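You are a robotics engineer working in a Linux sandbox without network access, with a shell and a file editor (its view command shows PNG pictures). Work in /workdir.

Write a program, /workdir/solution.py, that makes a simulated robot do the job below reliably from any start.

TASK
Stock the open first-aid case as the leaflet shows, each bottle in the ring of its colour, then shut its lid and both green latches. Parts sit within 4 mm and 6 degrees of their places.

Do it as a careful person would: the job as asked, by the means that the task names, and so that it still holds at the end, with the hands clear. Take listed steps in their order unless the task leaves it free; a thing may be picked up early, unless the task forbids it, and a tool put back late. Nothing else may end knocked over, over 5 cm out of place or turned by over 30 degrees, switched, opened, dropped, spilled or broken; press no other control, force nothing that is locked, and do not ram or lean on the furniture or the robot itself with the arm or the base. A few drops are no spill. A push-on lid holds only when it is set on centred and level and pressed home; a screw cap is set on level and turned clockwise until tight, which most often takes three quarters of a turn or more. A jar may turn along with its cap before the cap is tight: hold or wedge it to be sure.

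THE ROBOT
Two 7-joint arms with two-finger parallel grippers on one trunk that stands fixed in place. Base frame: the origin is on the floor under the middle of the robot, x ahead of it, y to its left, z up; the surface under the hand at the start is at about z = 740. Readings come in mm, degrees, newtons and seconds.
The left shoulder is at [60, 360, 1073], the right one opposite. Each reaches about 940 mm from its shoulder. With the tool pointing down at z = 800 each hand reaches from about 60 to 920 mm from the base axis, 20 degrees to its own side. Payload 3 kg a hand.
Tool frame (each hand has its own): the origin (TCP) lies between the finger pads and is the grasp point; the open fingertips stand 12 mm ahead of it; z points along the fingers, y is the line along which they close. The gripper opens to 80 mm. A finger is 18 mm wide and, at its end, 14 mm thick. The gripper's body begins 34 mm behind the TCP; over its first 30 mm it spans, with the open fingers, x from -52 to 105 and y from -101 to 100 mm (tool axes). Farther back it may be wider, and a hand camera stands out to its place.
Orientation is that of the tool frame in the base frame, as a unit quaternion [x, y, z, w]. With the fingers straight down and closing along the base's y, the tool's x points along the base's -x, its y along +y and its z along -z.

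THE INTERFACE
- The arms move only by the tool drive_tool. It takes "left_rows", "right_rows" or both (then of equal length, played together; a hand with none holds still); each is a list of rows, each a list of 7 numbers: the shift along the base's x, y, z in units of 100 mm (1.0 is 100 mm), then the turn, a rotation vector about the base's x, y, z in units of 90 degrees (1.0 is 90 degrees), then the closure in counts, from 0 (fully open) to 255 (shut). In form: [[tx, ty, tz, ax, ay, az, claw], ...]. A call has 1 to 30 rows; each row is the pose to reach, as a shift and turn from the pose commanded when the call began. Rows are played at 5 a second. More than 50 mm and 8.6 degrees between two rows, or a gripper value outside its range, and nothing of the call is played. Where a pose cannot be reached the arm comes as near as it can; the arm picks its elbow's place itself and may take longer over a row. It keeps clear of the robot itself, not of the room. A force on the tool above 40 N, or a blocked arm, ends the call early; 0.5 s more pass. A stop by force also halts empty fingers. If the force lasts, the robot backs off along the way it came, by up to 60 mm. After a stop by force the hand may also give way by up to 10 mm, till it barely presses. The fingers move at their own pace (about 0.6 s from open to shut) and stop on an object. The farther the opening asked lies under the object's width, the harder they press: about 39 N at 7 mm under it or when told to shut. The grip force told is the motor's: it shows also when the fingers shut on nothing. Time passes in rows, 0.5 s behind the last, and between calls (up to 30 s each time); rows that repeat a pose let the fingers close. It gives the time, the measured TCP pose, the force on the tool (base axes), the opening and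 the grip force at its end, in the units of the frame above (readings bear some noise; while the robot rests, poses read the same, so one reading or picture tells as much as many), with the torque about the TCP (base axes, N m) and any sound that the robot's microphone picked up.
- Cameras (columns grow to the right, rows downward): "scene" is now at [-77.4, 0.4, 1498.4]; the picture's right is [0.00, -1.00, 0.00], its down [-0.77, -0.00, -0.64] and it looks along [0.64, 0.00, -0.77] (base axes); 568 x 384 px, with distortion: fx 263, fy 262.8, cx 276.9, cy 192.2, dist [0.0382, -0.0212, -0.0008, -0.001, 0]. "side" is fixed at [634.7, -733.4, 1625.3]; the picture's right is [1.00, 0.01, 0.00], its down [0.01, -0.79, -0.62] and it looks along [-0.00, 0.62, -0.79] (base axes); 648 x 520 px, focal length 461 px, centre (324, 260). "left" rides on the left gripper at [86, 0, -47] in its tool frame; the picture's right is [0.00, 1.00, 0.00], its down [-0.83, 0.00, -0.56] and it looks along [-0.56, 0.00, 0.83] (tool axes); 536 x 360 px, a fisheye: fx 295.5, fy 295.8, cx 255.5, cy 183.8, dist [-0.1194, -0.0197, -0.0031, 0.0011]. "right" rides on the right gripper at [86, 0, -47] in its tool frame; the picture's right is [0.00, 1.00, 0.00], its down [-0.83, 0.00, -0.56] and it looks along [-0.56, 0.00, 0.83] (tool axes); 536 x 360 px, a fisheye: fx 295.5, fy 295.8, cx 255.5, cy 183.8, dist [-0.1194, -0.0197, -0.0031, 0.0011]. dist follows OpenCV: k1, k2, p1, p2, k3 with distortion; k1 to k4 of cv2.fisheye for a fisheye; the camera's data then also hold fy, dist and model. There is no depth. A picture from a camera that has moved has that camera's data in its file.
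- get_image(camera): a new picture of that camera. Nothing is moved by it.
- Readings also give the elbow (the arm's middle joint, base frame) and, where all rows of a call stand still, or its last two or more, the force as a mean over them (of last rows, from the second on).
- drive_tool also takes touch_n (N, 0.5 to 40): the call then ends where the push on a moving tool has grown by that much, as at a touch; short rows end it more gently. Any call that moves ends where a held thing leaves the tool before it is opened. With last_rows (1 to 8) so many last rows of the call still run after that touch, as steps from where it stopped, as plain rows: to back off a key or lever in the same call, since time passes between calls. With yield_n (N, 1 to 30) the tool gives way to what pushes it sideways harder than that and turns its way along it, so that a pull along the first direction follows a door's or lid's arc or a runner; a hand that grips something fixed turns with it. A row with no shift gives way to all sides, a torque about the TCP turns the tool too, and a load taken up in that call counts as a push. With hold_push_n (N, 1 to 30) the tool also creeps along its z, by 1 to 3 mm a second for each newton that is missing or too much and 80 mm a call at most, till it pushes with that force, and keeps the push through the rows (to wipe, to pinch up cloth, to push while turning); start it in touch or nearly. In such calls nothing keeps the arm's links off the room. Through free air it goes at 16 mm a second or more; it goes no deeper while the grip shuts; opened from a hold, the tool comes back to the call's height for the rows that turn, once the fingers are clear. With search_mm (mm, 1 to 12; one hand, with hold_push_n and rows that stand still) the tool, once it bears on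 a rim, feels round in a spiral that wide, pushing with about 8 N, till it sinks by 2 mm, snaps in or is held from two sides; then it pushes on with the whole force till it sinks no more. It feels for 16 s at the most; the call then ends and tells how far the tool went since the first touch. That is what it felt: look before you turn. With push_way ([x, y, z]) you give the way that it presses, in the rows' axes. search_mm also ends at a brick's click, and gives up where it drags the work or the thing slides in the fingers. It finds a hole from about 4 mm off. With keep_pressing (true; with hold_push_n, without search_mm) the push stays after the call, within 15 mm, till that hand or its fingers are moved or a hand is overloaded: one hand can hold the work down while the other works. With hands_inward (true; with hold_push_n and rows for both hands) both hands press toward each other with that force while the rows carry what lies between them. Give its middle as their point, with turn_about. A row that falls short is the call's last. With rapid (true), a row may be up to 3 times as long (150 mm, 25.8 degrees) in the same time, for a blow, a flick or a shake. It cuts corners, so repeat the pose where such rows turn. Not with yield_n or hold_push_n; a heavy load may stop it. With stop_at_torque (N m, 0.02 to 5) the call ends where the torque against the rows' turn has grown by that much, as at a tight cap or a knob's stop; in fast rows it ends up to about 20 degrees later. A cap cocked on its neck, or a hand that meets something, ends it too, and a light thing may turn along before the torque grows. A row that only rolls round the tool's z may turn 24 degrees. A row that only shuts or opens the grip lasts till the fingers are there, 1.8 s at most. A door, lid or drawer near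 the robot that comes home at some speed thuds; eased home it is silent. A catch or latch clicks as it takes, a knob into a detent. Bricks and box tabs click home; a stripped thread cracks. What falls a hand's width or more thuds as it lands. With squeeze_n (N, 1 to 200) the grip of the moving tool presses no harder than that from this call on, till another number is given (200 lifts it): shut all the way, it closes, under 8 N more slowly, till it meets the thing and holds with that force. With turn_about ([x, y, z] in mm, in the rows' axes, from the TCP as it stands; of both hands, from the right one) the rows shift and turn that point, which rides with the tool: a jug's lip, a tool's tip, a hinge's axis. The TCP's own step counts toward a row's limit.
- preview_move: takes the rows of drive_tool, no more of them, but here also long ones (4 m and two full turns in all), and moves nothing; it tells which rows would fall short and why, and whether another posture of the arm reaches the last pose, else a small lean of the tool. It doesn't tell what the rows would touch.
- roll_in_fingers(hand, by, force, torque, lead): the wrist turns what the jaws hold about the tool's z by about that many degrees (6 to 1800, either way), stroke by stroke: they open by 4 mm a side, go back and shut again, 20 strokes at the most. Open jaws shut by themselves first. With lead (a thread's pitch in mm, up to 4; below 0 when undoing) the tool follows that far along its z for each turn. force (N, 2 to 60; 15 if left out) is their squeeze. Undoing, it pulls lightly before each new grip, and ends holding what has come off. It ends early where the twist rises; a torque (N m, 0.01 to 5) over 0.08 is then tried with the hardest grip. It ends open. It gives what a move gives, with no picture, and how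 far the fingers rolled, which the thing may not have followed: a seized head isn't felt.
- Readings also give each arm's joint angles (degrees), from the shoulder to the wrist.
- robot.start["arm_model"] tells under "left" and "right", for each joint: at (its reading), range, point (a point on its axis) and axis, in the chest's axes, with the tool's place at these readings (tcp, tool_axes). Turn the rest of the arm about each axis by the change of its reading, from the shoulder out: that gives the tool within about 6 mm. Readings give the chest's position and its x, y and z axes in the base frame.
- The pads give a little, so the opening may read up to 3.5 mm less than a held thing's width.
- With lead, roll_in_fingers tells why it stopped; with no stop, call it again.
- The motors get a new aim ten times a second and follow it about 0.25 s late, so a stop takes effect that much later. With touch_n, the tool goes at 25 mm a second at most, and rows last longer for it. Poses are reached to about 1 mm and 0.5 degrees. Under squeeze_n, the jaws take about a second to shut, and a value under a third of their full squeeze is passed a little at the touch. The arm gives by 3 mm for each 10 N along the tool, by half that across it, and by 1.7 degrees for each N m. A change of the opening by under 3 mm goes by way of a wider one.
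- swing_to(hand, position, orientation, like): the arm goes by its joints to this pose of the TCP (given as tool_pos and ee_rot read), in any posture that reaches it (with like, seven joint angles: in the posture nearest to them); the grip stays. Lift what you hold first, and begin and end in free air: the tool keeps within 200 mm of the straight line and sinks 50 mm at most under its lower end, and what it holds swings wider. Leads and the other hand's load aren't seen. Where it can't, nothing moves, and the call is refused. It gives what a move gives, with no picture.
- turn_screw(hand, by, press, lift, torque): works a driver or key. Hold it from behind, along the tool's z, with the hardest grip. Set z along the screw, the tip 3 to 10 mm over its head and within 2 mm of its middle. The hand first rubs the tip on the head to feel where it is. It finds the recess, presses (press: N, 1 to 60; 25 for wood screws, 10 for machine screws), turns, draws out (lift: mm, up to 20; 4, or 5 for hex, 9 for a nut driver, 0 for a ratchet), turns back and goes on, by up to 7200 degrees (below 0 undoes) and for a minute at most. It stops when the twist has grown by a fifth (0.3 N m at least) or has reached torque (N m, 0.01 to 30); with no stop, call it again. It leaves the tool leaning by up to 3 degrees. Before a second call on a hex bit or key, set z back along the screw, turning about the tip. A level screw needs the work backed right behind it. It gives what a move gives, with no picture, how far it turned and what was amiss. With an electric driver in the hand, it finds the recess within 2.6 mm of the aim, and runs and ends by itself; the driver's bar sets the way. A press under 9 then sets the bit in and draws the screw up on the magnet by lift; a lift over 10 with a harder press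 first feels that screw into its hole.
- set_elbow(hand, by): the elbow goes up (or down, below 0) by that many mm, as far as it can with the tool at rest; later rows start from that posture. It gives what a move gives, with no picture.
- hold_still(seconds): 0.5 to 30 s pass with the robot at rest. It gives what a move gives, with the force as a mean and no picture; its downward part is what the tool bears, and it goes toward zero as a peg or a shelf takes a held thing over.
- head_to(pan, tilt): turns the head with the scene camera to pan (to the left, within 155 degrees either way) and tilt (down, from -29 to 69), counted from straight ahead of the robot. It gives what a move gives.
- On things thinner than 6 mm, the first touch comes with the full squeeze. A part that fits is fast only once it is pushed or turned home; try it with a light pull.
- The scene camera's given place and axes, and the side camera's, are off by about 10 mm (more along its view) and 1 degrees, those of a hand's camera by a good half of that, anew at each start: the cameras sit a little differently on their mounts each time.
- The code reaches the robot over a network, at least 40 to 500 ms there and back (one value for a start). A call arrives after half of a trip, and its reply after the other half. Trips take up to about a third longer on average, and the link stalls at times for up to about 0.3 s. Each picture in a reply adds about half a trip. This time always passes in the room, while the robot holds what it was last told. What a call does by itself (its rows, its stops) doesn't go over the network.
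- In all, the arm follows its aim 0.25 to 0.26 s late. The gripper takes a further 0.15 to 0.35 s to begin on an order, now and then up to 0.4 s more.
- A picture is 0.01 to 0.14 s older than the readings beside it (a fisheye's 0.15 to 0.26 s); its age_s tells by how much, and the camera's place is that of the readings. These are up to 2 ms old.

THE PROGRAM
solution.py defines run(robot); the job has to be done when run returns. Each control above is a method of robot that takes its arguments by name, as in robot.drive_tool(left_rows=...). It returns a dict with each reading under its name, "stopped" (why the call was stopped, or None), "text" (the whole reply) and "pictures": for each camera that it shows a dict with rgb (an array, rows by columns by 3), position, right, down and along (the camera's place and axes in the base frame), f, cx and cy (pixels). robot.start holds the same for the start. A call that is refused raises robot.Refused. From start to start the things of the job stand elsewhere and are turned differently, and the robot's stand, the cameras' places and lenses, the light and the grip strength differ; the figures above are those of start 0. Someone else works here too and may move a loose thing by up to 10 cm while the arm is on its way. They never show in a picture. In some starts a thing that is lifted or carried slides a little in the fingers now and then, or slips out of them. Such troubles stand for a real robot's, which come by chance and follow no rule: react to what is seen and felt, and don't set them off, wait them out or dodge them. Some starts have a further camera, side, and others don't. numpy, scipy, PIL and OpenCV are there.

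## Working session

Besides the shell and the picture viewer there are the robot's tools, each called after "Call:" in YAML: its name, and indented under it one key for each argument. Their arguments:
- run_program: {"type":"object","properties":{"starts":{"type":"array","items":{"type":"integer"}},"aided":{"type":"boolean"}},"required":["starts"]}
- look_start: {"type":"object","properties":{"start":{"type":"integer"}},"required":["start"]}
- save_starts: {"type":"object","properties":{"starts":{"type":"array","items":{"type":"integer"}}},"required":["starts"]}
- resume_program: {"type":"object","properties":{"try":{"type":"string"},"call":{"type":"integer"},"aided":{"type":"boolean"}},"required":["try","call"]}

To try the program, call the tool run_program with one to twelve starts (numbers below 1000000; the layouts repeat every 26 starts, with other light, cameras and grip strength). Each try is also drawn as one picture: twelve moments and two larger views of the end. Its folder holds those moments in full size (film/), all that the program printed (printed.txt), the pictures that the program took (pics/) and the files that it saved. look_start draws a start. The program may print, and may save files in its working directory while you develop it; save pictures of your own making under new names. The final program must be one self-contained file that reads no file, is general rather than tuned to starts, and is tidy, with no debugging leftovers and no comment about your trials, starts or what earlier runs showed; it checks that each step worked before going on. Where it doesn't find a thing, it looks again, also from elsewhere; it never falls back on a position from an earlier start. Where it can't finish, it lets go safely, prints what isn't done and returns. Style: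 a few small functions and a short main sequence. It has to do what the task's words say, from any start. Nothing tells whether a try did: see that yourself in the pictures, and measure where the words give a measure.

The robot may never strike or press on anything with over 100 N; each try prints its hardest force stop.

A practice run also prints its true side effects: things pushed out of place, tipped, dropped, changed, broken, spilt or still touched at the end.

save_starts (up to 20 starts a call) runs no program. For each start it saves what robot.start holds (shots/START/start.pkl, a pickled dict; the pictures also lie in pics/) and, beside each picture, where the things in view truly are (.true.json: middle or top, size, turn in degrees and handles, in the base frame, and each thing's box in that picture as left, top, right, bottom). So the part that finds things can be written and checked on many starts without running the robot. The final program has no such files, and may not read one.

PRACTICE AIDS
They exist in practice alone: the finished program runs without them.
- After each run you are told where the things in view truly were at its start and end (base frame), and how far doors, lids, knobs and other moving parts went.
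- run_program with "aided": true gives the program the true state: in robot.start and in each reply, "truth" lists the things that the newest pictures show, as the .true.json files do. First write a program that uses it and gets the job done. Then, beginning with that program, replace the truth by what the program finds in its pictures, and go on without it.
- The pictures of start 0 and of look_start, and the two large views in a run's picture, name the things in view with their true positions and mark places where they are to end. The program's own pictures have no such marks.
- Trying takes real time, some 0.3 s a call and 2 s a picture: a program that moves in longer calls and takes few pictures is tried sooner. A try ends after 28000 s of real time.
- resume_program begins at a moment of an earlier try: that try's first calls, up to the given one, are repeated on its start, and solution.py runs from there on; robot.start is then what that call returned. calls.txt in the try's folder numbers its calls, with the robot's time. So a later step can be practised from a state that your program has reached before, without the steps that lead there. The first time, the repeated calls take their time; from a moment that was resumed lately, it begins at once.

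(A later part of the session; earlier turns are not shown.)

View /workdir/v/a.png

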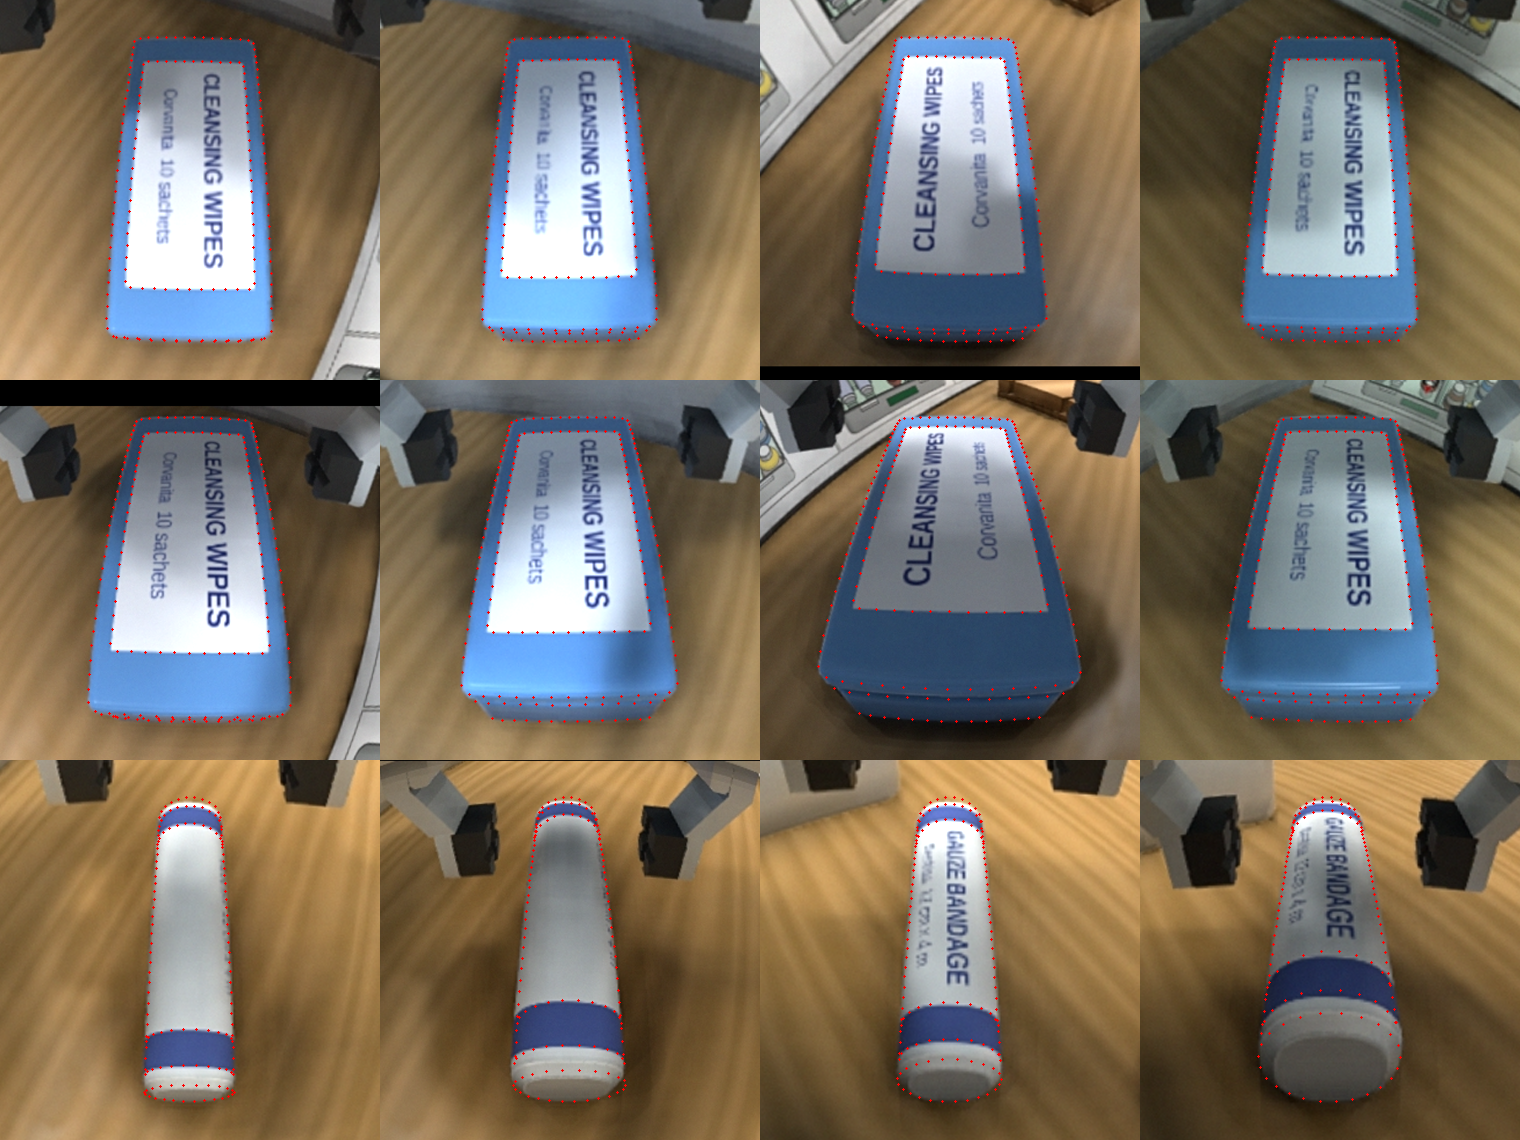

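```bash
cd /workdir && wc -l src/*.py && cat mk.sh ed.py lg.sh
```

```text
   71 src/a_geometry.py
  270 src/b_parts.py
   87 src/c_kin.py
  184 src/d_arm.py
  181 src/e_view.py
  108 src/f_find.py
  183 src/g_plan.py
  240 src/h_world.py
   68 src/i_way.py
  256 src/j_handle.py
  104 src/k_stock.py
   94 src/l_shut.py
   73 src/m_main.py
 1919 total
cd /workdir; cat src/*.py z_dev.py > solution.py; python -c "import ast;ast.parse(open('solution.py').read())"; python -m pyflakes solution.py 2>/dev/null | head
import glob
def sub(f,a,b,n=1):
    p=glob.glob(f'/workdir/src/{f}_*.py')[0] if len(f)==1 else f;s=open(p).read()
    assert s.count(a)==n,(f,s.count(a),a[:60])
    open(p,'w').write(s.replace(a,b))
def fun(f,name,new):
    "replace a top-level def"
    import re
    p=glob.glob(f'/workdir/src/{f}_*.py')[0];s=open(p).read()
    m=re.search(r'^def '+name+r'\(.*?(?=^\S|\Z)',s[0:],re.S|re.M) ;i=m.start();m2=re.search(r'\n\n\n(?=\S|\Z)|\n\n\Z|\Z',s[i:])
    j=i+m2.end();open(p,'w').write(s[:i]+(new.strip('\n')+'\n\n\n' if new.strip() else '')+s[j:])
# usage: lg.sh run from to
awk -v a=$2 -v b=$3 '{t=$1+0} t>=a&&t<=b' /workdir/runs/*$1/log.txt | sed 's/-0\.0/0/g; s/ 0\.0/ 0/g; s/stopped: stopped in row [0-9]* ([a-z ]*): the force on the tool changed.* w=/touch w=/; s/; the commanded pose[^=]*w=/ w=/' | cut -c1-${4:-140}
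```

```bash
cd /workdir && cat src/a_*.py src/b_*.py
```

```text
"""Stocks the first-aid case as its leaflet shows, then shuts the lid and both latches.

Lengths are in mm, angles in degrees and forces in N. A pose is a 4 x 4 matrix.
"""
from contextlib import contextmanager
from copy import copy
from itertools import product

import cv2
import numpy as np
from numpy.linalg import inv, norm
from scipy.ndimage import distance_transform_edt
from scipy.spatial import cKDTree
from scipy.spatial.transform import Rotation

TABLE = 740.0
UP = np.array([0.0, 0.0, 1.0])


class Trouble(Exception):
    """A step did not work."""


# ---------------------------------------------------------------- poses

def shift(x=0.0, y=0.0, z=0.0):
    pose = np.eye(4)
    pose[:3, 3] = x, y, z
    return pose


def turn(x=0.0, y=0.0, z=0.0):
    pose = np.eye(4)
    pose[:3, :3] = cv2.Rodrigues(np.radians([x, y, z]))[0]
    return pose


def moved(pose, points):
    return np.asarray(points, float) @ pose[:3, :3].T + pose[:3, 3]


def nudged(pose, step):
    """The pose shifted by step[:3] and turned on the spot by step[3:], both in the outer frame."""
    out = turn(*step[3:]) @ pose
    out[:3, 3] = pose[:3, 3] + step[:3]
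    return out


def step_to(start, end):
    """The step that nudges one pose into another."""
    spin = Rotation.from_matrix(end[:3, :3] @ start[:3, :3].T).as_rotvec(degrees=True)
    return np.r_[end[:3, 3] - start[:3, 3], spin]


def yaw_of(pose):
    return np.degrees(np.arctan2(pose[1, 0], pose[0, 0]))


def angle(a, b):
    return np.degrees(np.arccos(np.clip(np.dot(a, b) / norm(a) / norm(b), -1, 1)))


def unit(vectors):
    return vectors / (norm(vectors, axis=-1, keepdims=True) + 1e-12)


def downward(yaw=0.0, pitch=0.0):
    """Fingers down, with the hand camera looking toward yaw and the fingers pitched that way."""
    return turn(z=yaw) @ turn(y=180 - pitch)


# ---------------------------------------------------------------- the parts

def block(colour, x, y, heights, half_x, half_y, corner=0.0, wall=0.0):
    """An upright prism with a rounded rectangle as its outline, hollow if it has a wall."""
    return colour, (x, y, *heights, half_x, half_y, corner, wall)


def disc(colour, x, y, heights, radius, wall=0.0):
    return block(colour, x, y, heights, radius, radius, radius, wall)


def outline(half_x, half_y, corner, spacing):
    """Evenly spaced points round a rounded rectangle, and the outward normals there."""
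    corner, points, normals = max(corner, 0), [], []
    centres = np.array([(1, 1), (-1, 1), (-1, -1), (1, -1), (1, 1)]) * [half_x - corner, half_y - corner]
    for quarter in range(4):
        for bend, length in ((1, corner * np.pi / 2), (0, norm(centres[quarter + 1] - centres[quarter]))):
            count = max(int(length / spacing + 0.9), 2 * (length > 2))
            shares = (np.arange(count) + 0.5) / max(count, 1)
            heading = (quarter + shares ** bend) * np.pi / 2
            normals.append(np.c_[np.cos(heading), np.sin(heading)])
            points.append(centres[quarter] + corner * normals[-1]
                          + np.outer(shares * (1 - bend), centres[quarter + 1] - centres[quarter]))
    return np.vstack(points), np.vstack(normals)


def spread(low, high, spacing):
    return np.linspace(low, high, int(np.ceil((high - low) / spacing)) + 1)


def at_heights(points, directions, heights):
    """Rows of a point and a direction, repeated at each height."""
    directions = np.broadcast_to(directions, (len(points), 3))
    return np.vstack([np.c_[points, np.full(len(points), height), directions] for height in heights])


class Shape:
    """A rigid body made of upright prisms, with points on its skin and on its edges."""

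    def __init__(self, *pieces, spacing=4.0):
        self.pieces = np.array([piece for _, piece in pieces], float)
        skins, rims, colours, self.flanks = [], [], [], []
        for colour, (x, y, low, high, half_x, half_y, corner, wall) in pieces:
            for inset, way in ((0, 1), (wall, -1))[:1 + (wall > 0)]:
                points, out = outline(half_x - inset, half_y - inset, corner - inset, spacing)
                points, out = points + (x, y), np.c_[out * way, np.zeros(len(out))]
                skins.append(at_heights(points, out, spread(low, high, spacing)))
                rims.append(at_heights(points, np.cross(out, UP), (low, high)))
            for inset in np.arange(1, wall or min(half_x, half_y), spacing):
                points = outline(half_x - inset, half_y - inset, corner - inset, spacing)[0] + (x, y)
                skins += [at_heights(points, UP, [high]), at_heights(points, -UP, [low])]
            colours += [colour] * (sum(map(len, skins)) - len(colours))
            if high - low > 9:
                self.flanks.append((outline(half_x, half_y, corner, 0.5)[0] + (x, y), spread(low + 2, high - 2, spacing)))
        skin, normals = np.hsplit(np.vstack(skins), 2)
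        bare = self.distance(skin + normals * 0.1) > 0
        self.skin, self.normals, self.colours = skin[bare], normals[bare], np.array(colours)[bare]
        rims = np.vstack(rims)
        self.rims = np.delete(rims, cKDTree(rims[:, :3]).query_pairs(0.45, output_type="ndarray")[:, 0], axis=0)
        self.middle = (self.skin.min(0) + self.skin.max(0)) / 2
        self.size = np.ptp(self.skin, axis=0)

    def distance(self, points):
        """How far points are from the shape; negative inside."""
        x, y, low, high, half_x, half_y, corner, wall = self.pieces.T
        beyond = np.array([abs(points[:, :1] - x) - half_x, abs(points[:, 1:2] - y) - half_y]) + corner
        flat = norm(np.maximum(beyond, 0), axis=0) + np.minimum(beyond.max(0), 0) - corner
        beyond = np.array([np.where(wall > 0, np.maximum(flat, -flat - wall), flat),
                           np.maximum(low - points[:, 2:], points[:, 2:] - high)])
        return (norm(np.maximum(beyond, 0), axis=0) + np.minimum(beyond.max(0), 0)).min(1)

    def edges(self, eye):
        """Points on the rims and on the outlines seen from the eye, and the directions of the edges there."""
        rows = [self.rims]
        for points, heights in self.flanks:
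            bearings = (points - eye[:2]) @ [1, 1j]
            bearings = np.angle(bearings / bearings.mean())
            rows.append(at_heights(points[[bearings.argmin(), bearings.argmax()]], UP, heights))
        return np.hsplit(np.vstack(rows), 2)

    def hides(self, eye, points):
        """Which of the points the shape hides from the eye."""
        hidden, rays, radius = np.zeros(len(points), bool), unit(points - eye) + 1e-9, norm(self.size) / 2
        near = norm(np.cross(rays, self.middle - eye), axis=1) < radius
        if near.any():
            rays, depths = rays[near].T[..., None], norm(points[near] - eye, axis=1)[:, None]
            x, y, low, high, half_x, half_y, corner, wall = self.pieces.T
            flat = np.hypot(rays[0], rays[1])
            closest = ((x - eye[0]) * rays[0] + (y - eye[1]) * rays[1]) / flat
            aside = (x - eye[0]) ** 2 + (y - eye[1]) ** 2 - closest ** 2
            middles = np.array([(x - eye[0]) / rays[0], (y - eye[1]) / rays[1], closest / flat])
            spans = []
            for inset in (0.05, wall - 0.05):
                chord = np.sqrt(np.maximum((np.hypot(half_x - corner, half_y - corner) + corner - inset) ** 2 - aside, 0))
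                halves = np.array([(half_x - inset) / abs(rays[0]), (half_y - inset) / abs(rays[1]), chord / flat])
                spans += [(middles - halves).max(0), (middles + halves).min(0)]
            levels = (low - eye[2]) / rays[2], (high - eye[2]) / rays[2]
            enter = np.maximum(np.maximum(spans[0], np.minimum(*levels)), 0)
            enter = np.where((wall > 0) & (enter > spans[2]) & (enter < spans[3]), spans[3], enter)
            hidden[near] = (np.minimum(np.minimum(spans[1], np.maximum(*levels)), depths - 0.5) > enter).any(1)
        return hidden


def bottle_shape(colour, radius, height):
    shape = Shape(disc(colour, 0, 0, (2.2, height - 34), radius), disc("white", 0, 0, (height - 20, height), 13),
                  disc(colour, 0, 0, (0, height - 26), radius / 2 + 5.5))
    shape.rims = shape.rims[abs(shape.rims[:, 2] - height + 30) > 5]
    return shape


def roll_shape(colour):
    return Shape(disc(colour, 0, 0, (0.3, 24.3), 18, 3), disc("plain", 0, 0, (0.2, 24.4), 15, 1.7),
                 *[disc("white", 0, 0, ends, 15, 1.7) for ends in ((0, 0.2), (24.4, 24.6))], spacing=3)


SIDES = (-1, 1)
RINGS = {"brown": (-26.7, -26, 20), "blue": (26.7, 26, 20), "yellow": (21.3, -51, 25.1), "white": (-21.3, 51, 25.1)}
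CASE = Shape(
    block("white", 0, 0, (0, 75), 138.5, 83.25, 10, 2.8), block("white", 0, 0, (0, 4), 136.5, 81.25, 8),
    *[block("white", x + 3.5 * side, 78 * end, (4, top), 1.5, 3) for x, top in ((-52, 45), (34, 70))
      for side in SIDES for end in SIDES],
    *[block("white", x, 78 * end, (4, 46), 2.5, 3) for x in (-123.5, 16.5) for end in SIDES],
    *[block("white", 80 * side, -85.5, (64, 73), 20, 2.8) for side in SIDES],
    *[block("white", 80 * side, 88, (70, 79), 17.5, 5.5) for side in SIDES])
LID = Shape(block("plain", 0, -90, (0, 59), 138.5, 83.25, 10, 2), block("plain", 0, -90, (57, 59), 138.5, 83.25, 10),
            block("green", 0, -90, (59, 83), 46, 4), spacing=6)
LID_RIM = Shape(block("green", 0, -90, (0, 1.5), 138.5, 83.25, 10, 2))
LATCH = Shape(block("green", 0, 0, (-40, 3), 22.5, 2), block("green", 0, 3.5, (-34, -31), 22.5, 3))
CARRIER = Shape(block("mint", 0, 0, (0, 3.5), 47, 79, 6), disc("mint", 0, 0, (3.5, 88), 7),
                *[disc(colour, x, y, (3.5, 23), radius, 2.75) for colour, (x, y, radius) in RINGS.items()])
TRAY = Shape(
    block("mint", 0, 0, (3.5, 21), 81, 79, 7, 1.8), block("mint", 0, 0, (0, 3.5), 79.5, 77.5, 6),
    disc("mint", 14, 0, (3.5, 63), 7), disc("mint", 53, 0, (3.5, 16), 22.5, 3),
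    *[disc("mint", 53, 50 * end, (3.5, 46), 12.5) for end in SIDES],
    *[block("mint", x + 16.2 * side, 0, (3.5, 16), 1.2, 40) for x in (-56, -16) for side in SIDES],
    *[block("mint", x, 65.5 * end, (3.5, 16), 10, 1.2) for x in (-56, -16) for end in SIDES])
RACK_PIECES = [block("plain", 0, 0, (0, 6), 50, 39.5), *[block("plain", 0, y, (6, 20), 50, 3) for y in (-30, -20, 20, 30)]]
RACK = Shape(*RACK_PIECES)
FULL_RACK = Shape(*RACK_PIECES, block("green", 0, -25, (6, 48), 79, 1.5), block("green", 0, 25, (6, 74), 79, 1.5))
BANDAGE = Shape(disc("plain", 0, 0, (0.2, 47.8), 18.5), *[disc("beige", 0, 0, ends, 18.5) for ends in ((0, 0.2), (47.8, 48))])
GAUZE = Shape(*[disc(colour, 0, 0, (low, high), 14) for colour, low, high in (
    ("white", -61, -55), ("blue", -55, -43.5), ("white", -43.5, 43.5), ("blue", 43.5, 55), ("white", 55, 61))])
CARTON = Shape(block("teal", 0, 0, (0, 39.9), 26, 71), block("white", 0, 8, (39.9, 40.1), 26, 16.5),
               block("yellow", 0, -63.75, (39.9, 40.1), 26, 7.25))
WIPES = Shape(block("blue", 0, 0, (0, 28.7), 26, 61, 4), block("white", 0, 0, (28.7, 28.9), 20.3, 45.3))


class Part:
    """A thing, with the pose where it was last seen. It moves along with its base, if it has one."""

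    def __init__(self, name, shape, offset=None, base=None):
        self.name, self.shape, self.offset, self.base = name, shape, offset, base
        self.lost, self.searches, self.round = offset is None, 0, False

    @property
    def pose(self):
        return self.offset if self.base is None else self.base.pose @ self.offset

    @pose.setter
    def pose(self, pose):
        self.offset = pose if self.base is None else inv(self.base.pose) @ pose

    @property
    def centred(self):
        return self.pose @ shift(*self.shape.middle)

    @property
    def middle(self):
        return self.centred[:3, 3]

    @property
    def skin(self):
        return moved(self.pose, self.shape.skin)

    def put_on(self, base):
        self.base, self.pose = base, self.pose

    def nudge(self, step):
        self.pose = nudged(self.centred, step) @ shift(*-self.shape.middle)

    def hides(self, eye, points):
        inward = inv(self.pose)
        return self.shape.hides(moved(inward, eye), moved(inward, points))


ONE_WAY = [np.eye(4)]
TWO_WAYS = [np.eye(4), turn(z=180)]
ROUND = [turn(z=yaw) for yaw in range(0, 360, 15)]
PITCHES = (0, 10, -10, 20, -20, 30, -30, 40, -40, 50, -50, 60)


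def pitched(holds):
    """The grips that some holds give when the hand is pitched, cheapest first. Each is a cost and a tool pose."""
    return sorted([(cost + (pitch / 15) ** 2, hold @ turn(y=-pitch)) for cost, hold in holds for pitch in PITCHES],
                  key=lambda grip: grip[0])


class Item(Part):
    """A thing to stock. It belongs at a seat in its host, and looks the same when turned by any of its twins.
    Where the fingers have no room at the seat, it may be let go up to drop mm higher and leeway mm along
    the host's x. It may be picked up tipped by play degrees."""

    def __init__(self, name, shape, host, seat, twins, width, holds, lies=ONE_WAY, drop=0, leeway=0.0, play=0.0):
        super().__init__(name, shape)
        self.host, self.seat, self.twins, self.width, self.lies = host, seat, twins, width, lies
        self.drop, self.round, self.grips = drop, len(twins) >= len(ROUND), pitched(holds)
        self.berths = [shift(aside) @ seat @ twin for aside in {0.0, leeway} for twin in twins]
        self.takes = [(abs(tip), twin @ turn(x=tip)) for tip in {0.0, play, -play} for twin in twins]

    def miss(self):
        """How far the item is from its seat, in mm and in degrees."""
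        seat = self.host.pose @ self.seat
        if self.round:
            tilt = min(angle((seat @ twin)[:3, 2], self.pose[:3, 2]) for twin in self.twins)
        else:
            tilt = min(norm(step_to(seat @ twin, self.pose)[3:]) for twin in self.twins)
        return np.array([norm(moved(seat, self.shape.middle) - self.middle), tilt])

    @property
    def seated(self):
        return not self.lost and self.base is self.host and (self.miss() < (3.0, 4.5)).all()


def either_end(height):
    return ROUND + [shift(z=height) @ turn(x=180) @ twin for twin in ROUND]


def on_side(radius, height):
    return shift(z=radius) @ turn(x=90) @ shift(z=-height / 2)


def leaflet_steps(case):
    """The things to stock, step by step as the leaflet shows them."""
    def divider(name, x, height):
        holds = [(abs(along) / 12, shift(along, 0, height - 2) @ downward()) for along in (0, 25, -25, 50, -50, 68, -68)]
        return Item(name, Shape(block("green", 0, 0, (0, height), 79, 1.5)), case, shift(x, 0, 4) @ turn(z=90),
                    TWO_WAYS, 3, holds, [on_side(1.5, height)], drop=22, play=3.5)

    def pack(name, shape, x, leeway):
        holds = [(abs(along) / 8, shift(0, along, shape.size[2] + 1) @ downward(90)) for along in (0, 20, -20)]
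        return Item(name, shape, case, shift(x, 0, 4), TWO_WAYS, 52, holds, drop=36, leeway=leeway)

    def holder(name, shape, seat, x, height):
        return Item(name, shape, case, seat, ONE_WAY, 14, [(0, shift(x, 0, height) @ twin @ downward()) for twin in ROUND])

    def bottle(name, colour, radius, height):
        return Item(name + " bottle", bottle_shape(colour, radius, height), carrier, shift(*RINGS[colour][:2], 3.5), ROUND,
                    26, [(0, shift(z=height - 8) @ downward())], ONE_WAY + [on_side(radius, height)])

    def gauze(x):
        holds = [(abs(along) / 8, turn(x=-90) @ shift(0, along, 5) @ downward(90)) for along in (0, 20, -20, 40, -40)]
        return Item("gauze bandage", GAUZE, tray, shift(x, 0, 3.5) @ on_side(14, 0), either_end(0), 28, holds,
                    [on_side(14, 0)], drop=24, leeway=3.0)

    def roll(name, shape, y, z, grip_height, drop):
        width, _, height = shape.size
        return Item(name + " roll", shape, tray, shift(53, y, z), either_end(height), width,
                    [(0, shift(z=grip_height) @ downward())], ONE_WAY + [on_side(width / 2, height)], drop=drop)

    carrier = holder("bottle carrier", CARRIER, shift(87.5, 0, 4), 0, 74)
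    tray = holder("tray", TRAY, shift(-53.5, 0, 46), 14, 52)
    tapes = ("blue", roll_shape("blue"), 50), ("pink", roll_shape("pink"), -50)
    return [[divider("low divider", -52, 42), divider("tall divider", 34, 68)],
            [pack("syrup carton", CARTON, -95, 1.8), pack("wipes pack", WIPES, -9, -1.3)], [carrier],
            [bottle("iodine", "brown", 16.5, 88), bottle("saline", "blue", 16.5, 96),
             bottle("lotion", "yellow", 21.5, 98), bottle("spirit", "white", 21.5, 116)],
            [tray], [gauze(-56), gauze(-16)], [roll(*tape, 3.5, 20, 26) for tape in tapes],
            [roll(*tape, 28.1, 20, 6) for tape in tapes] + [roll("beige", BANDAGE, 0, 3.5, 41, 4)]]
```

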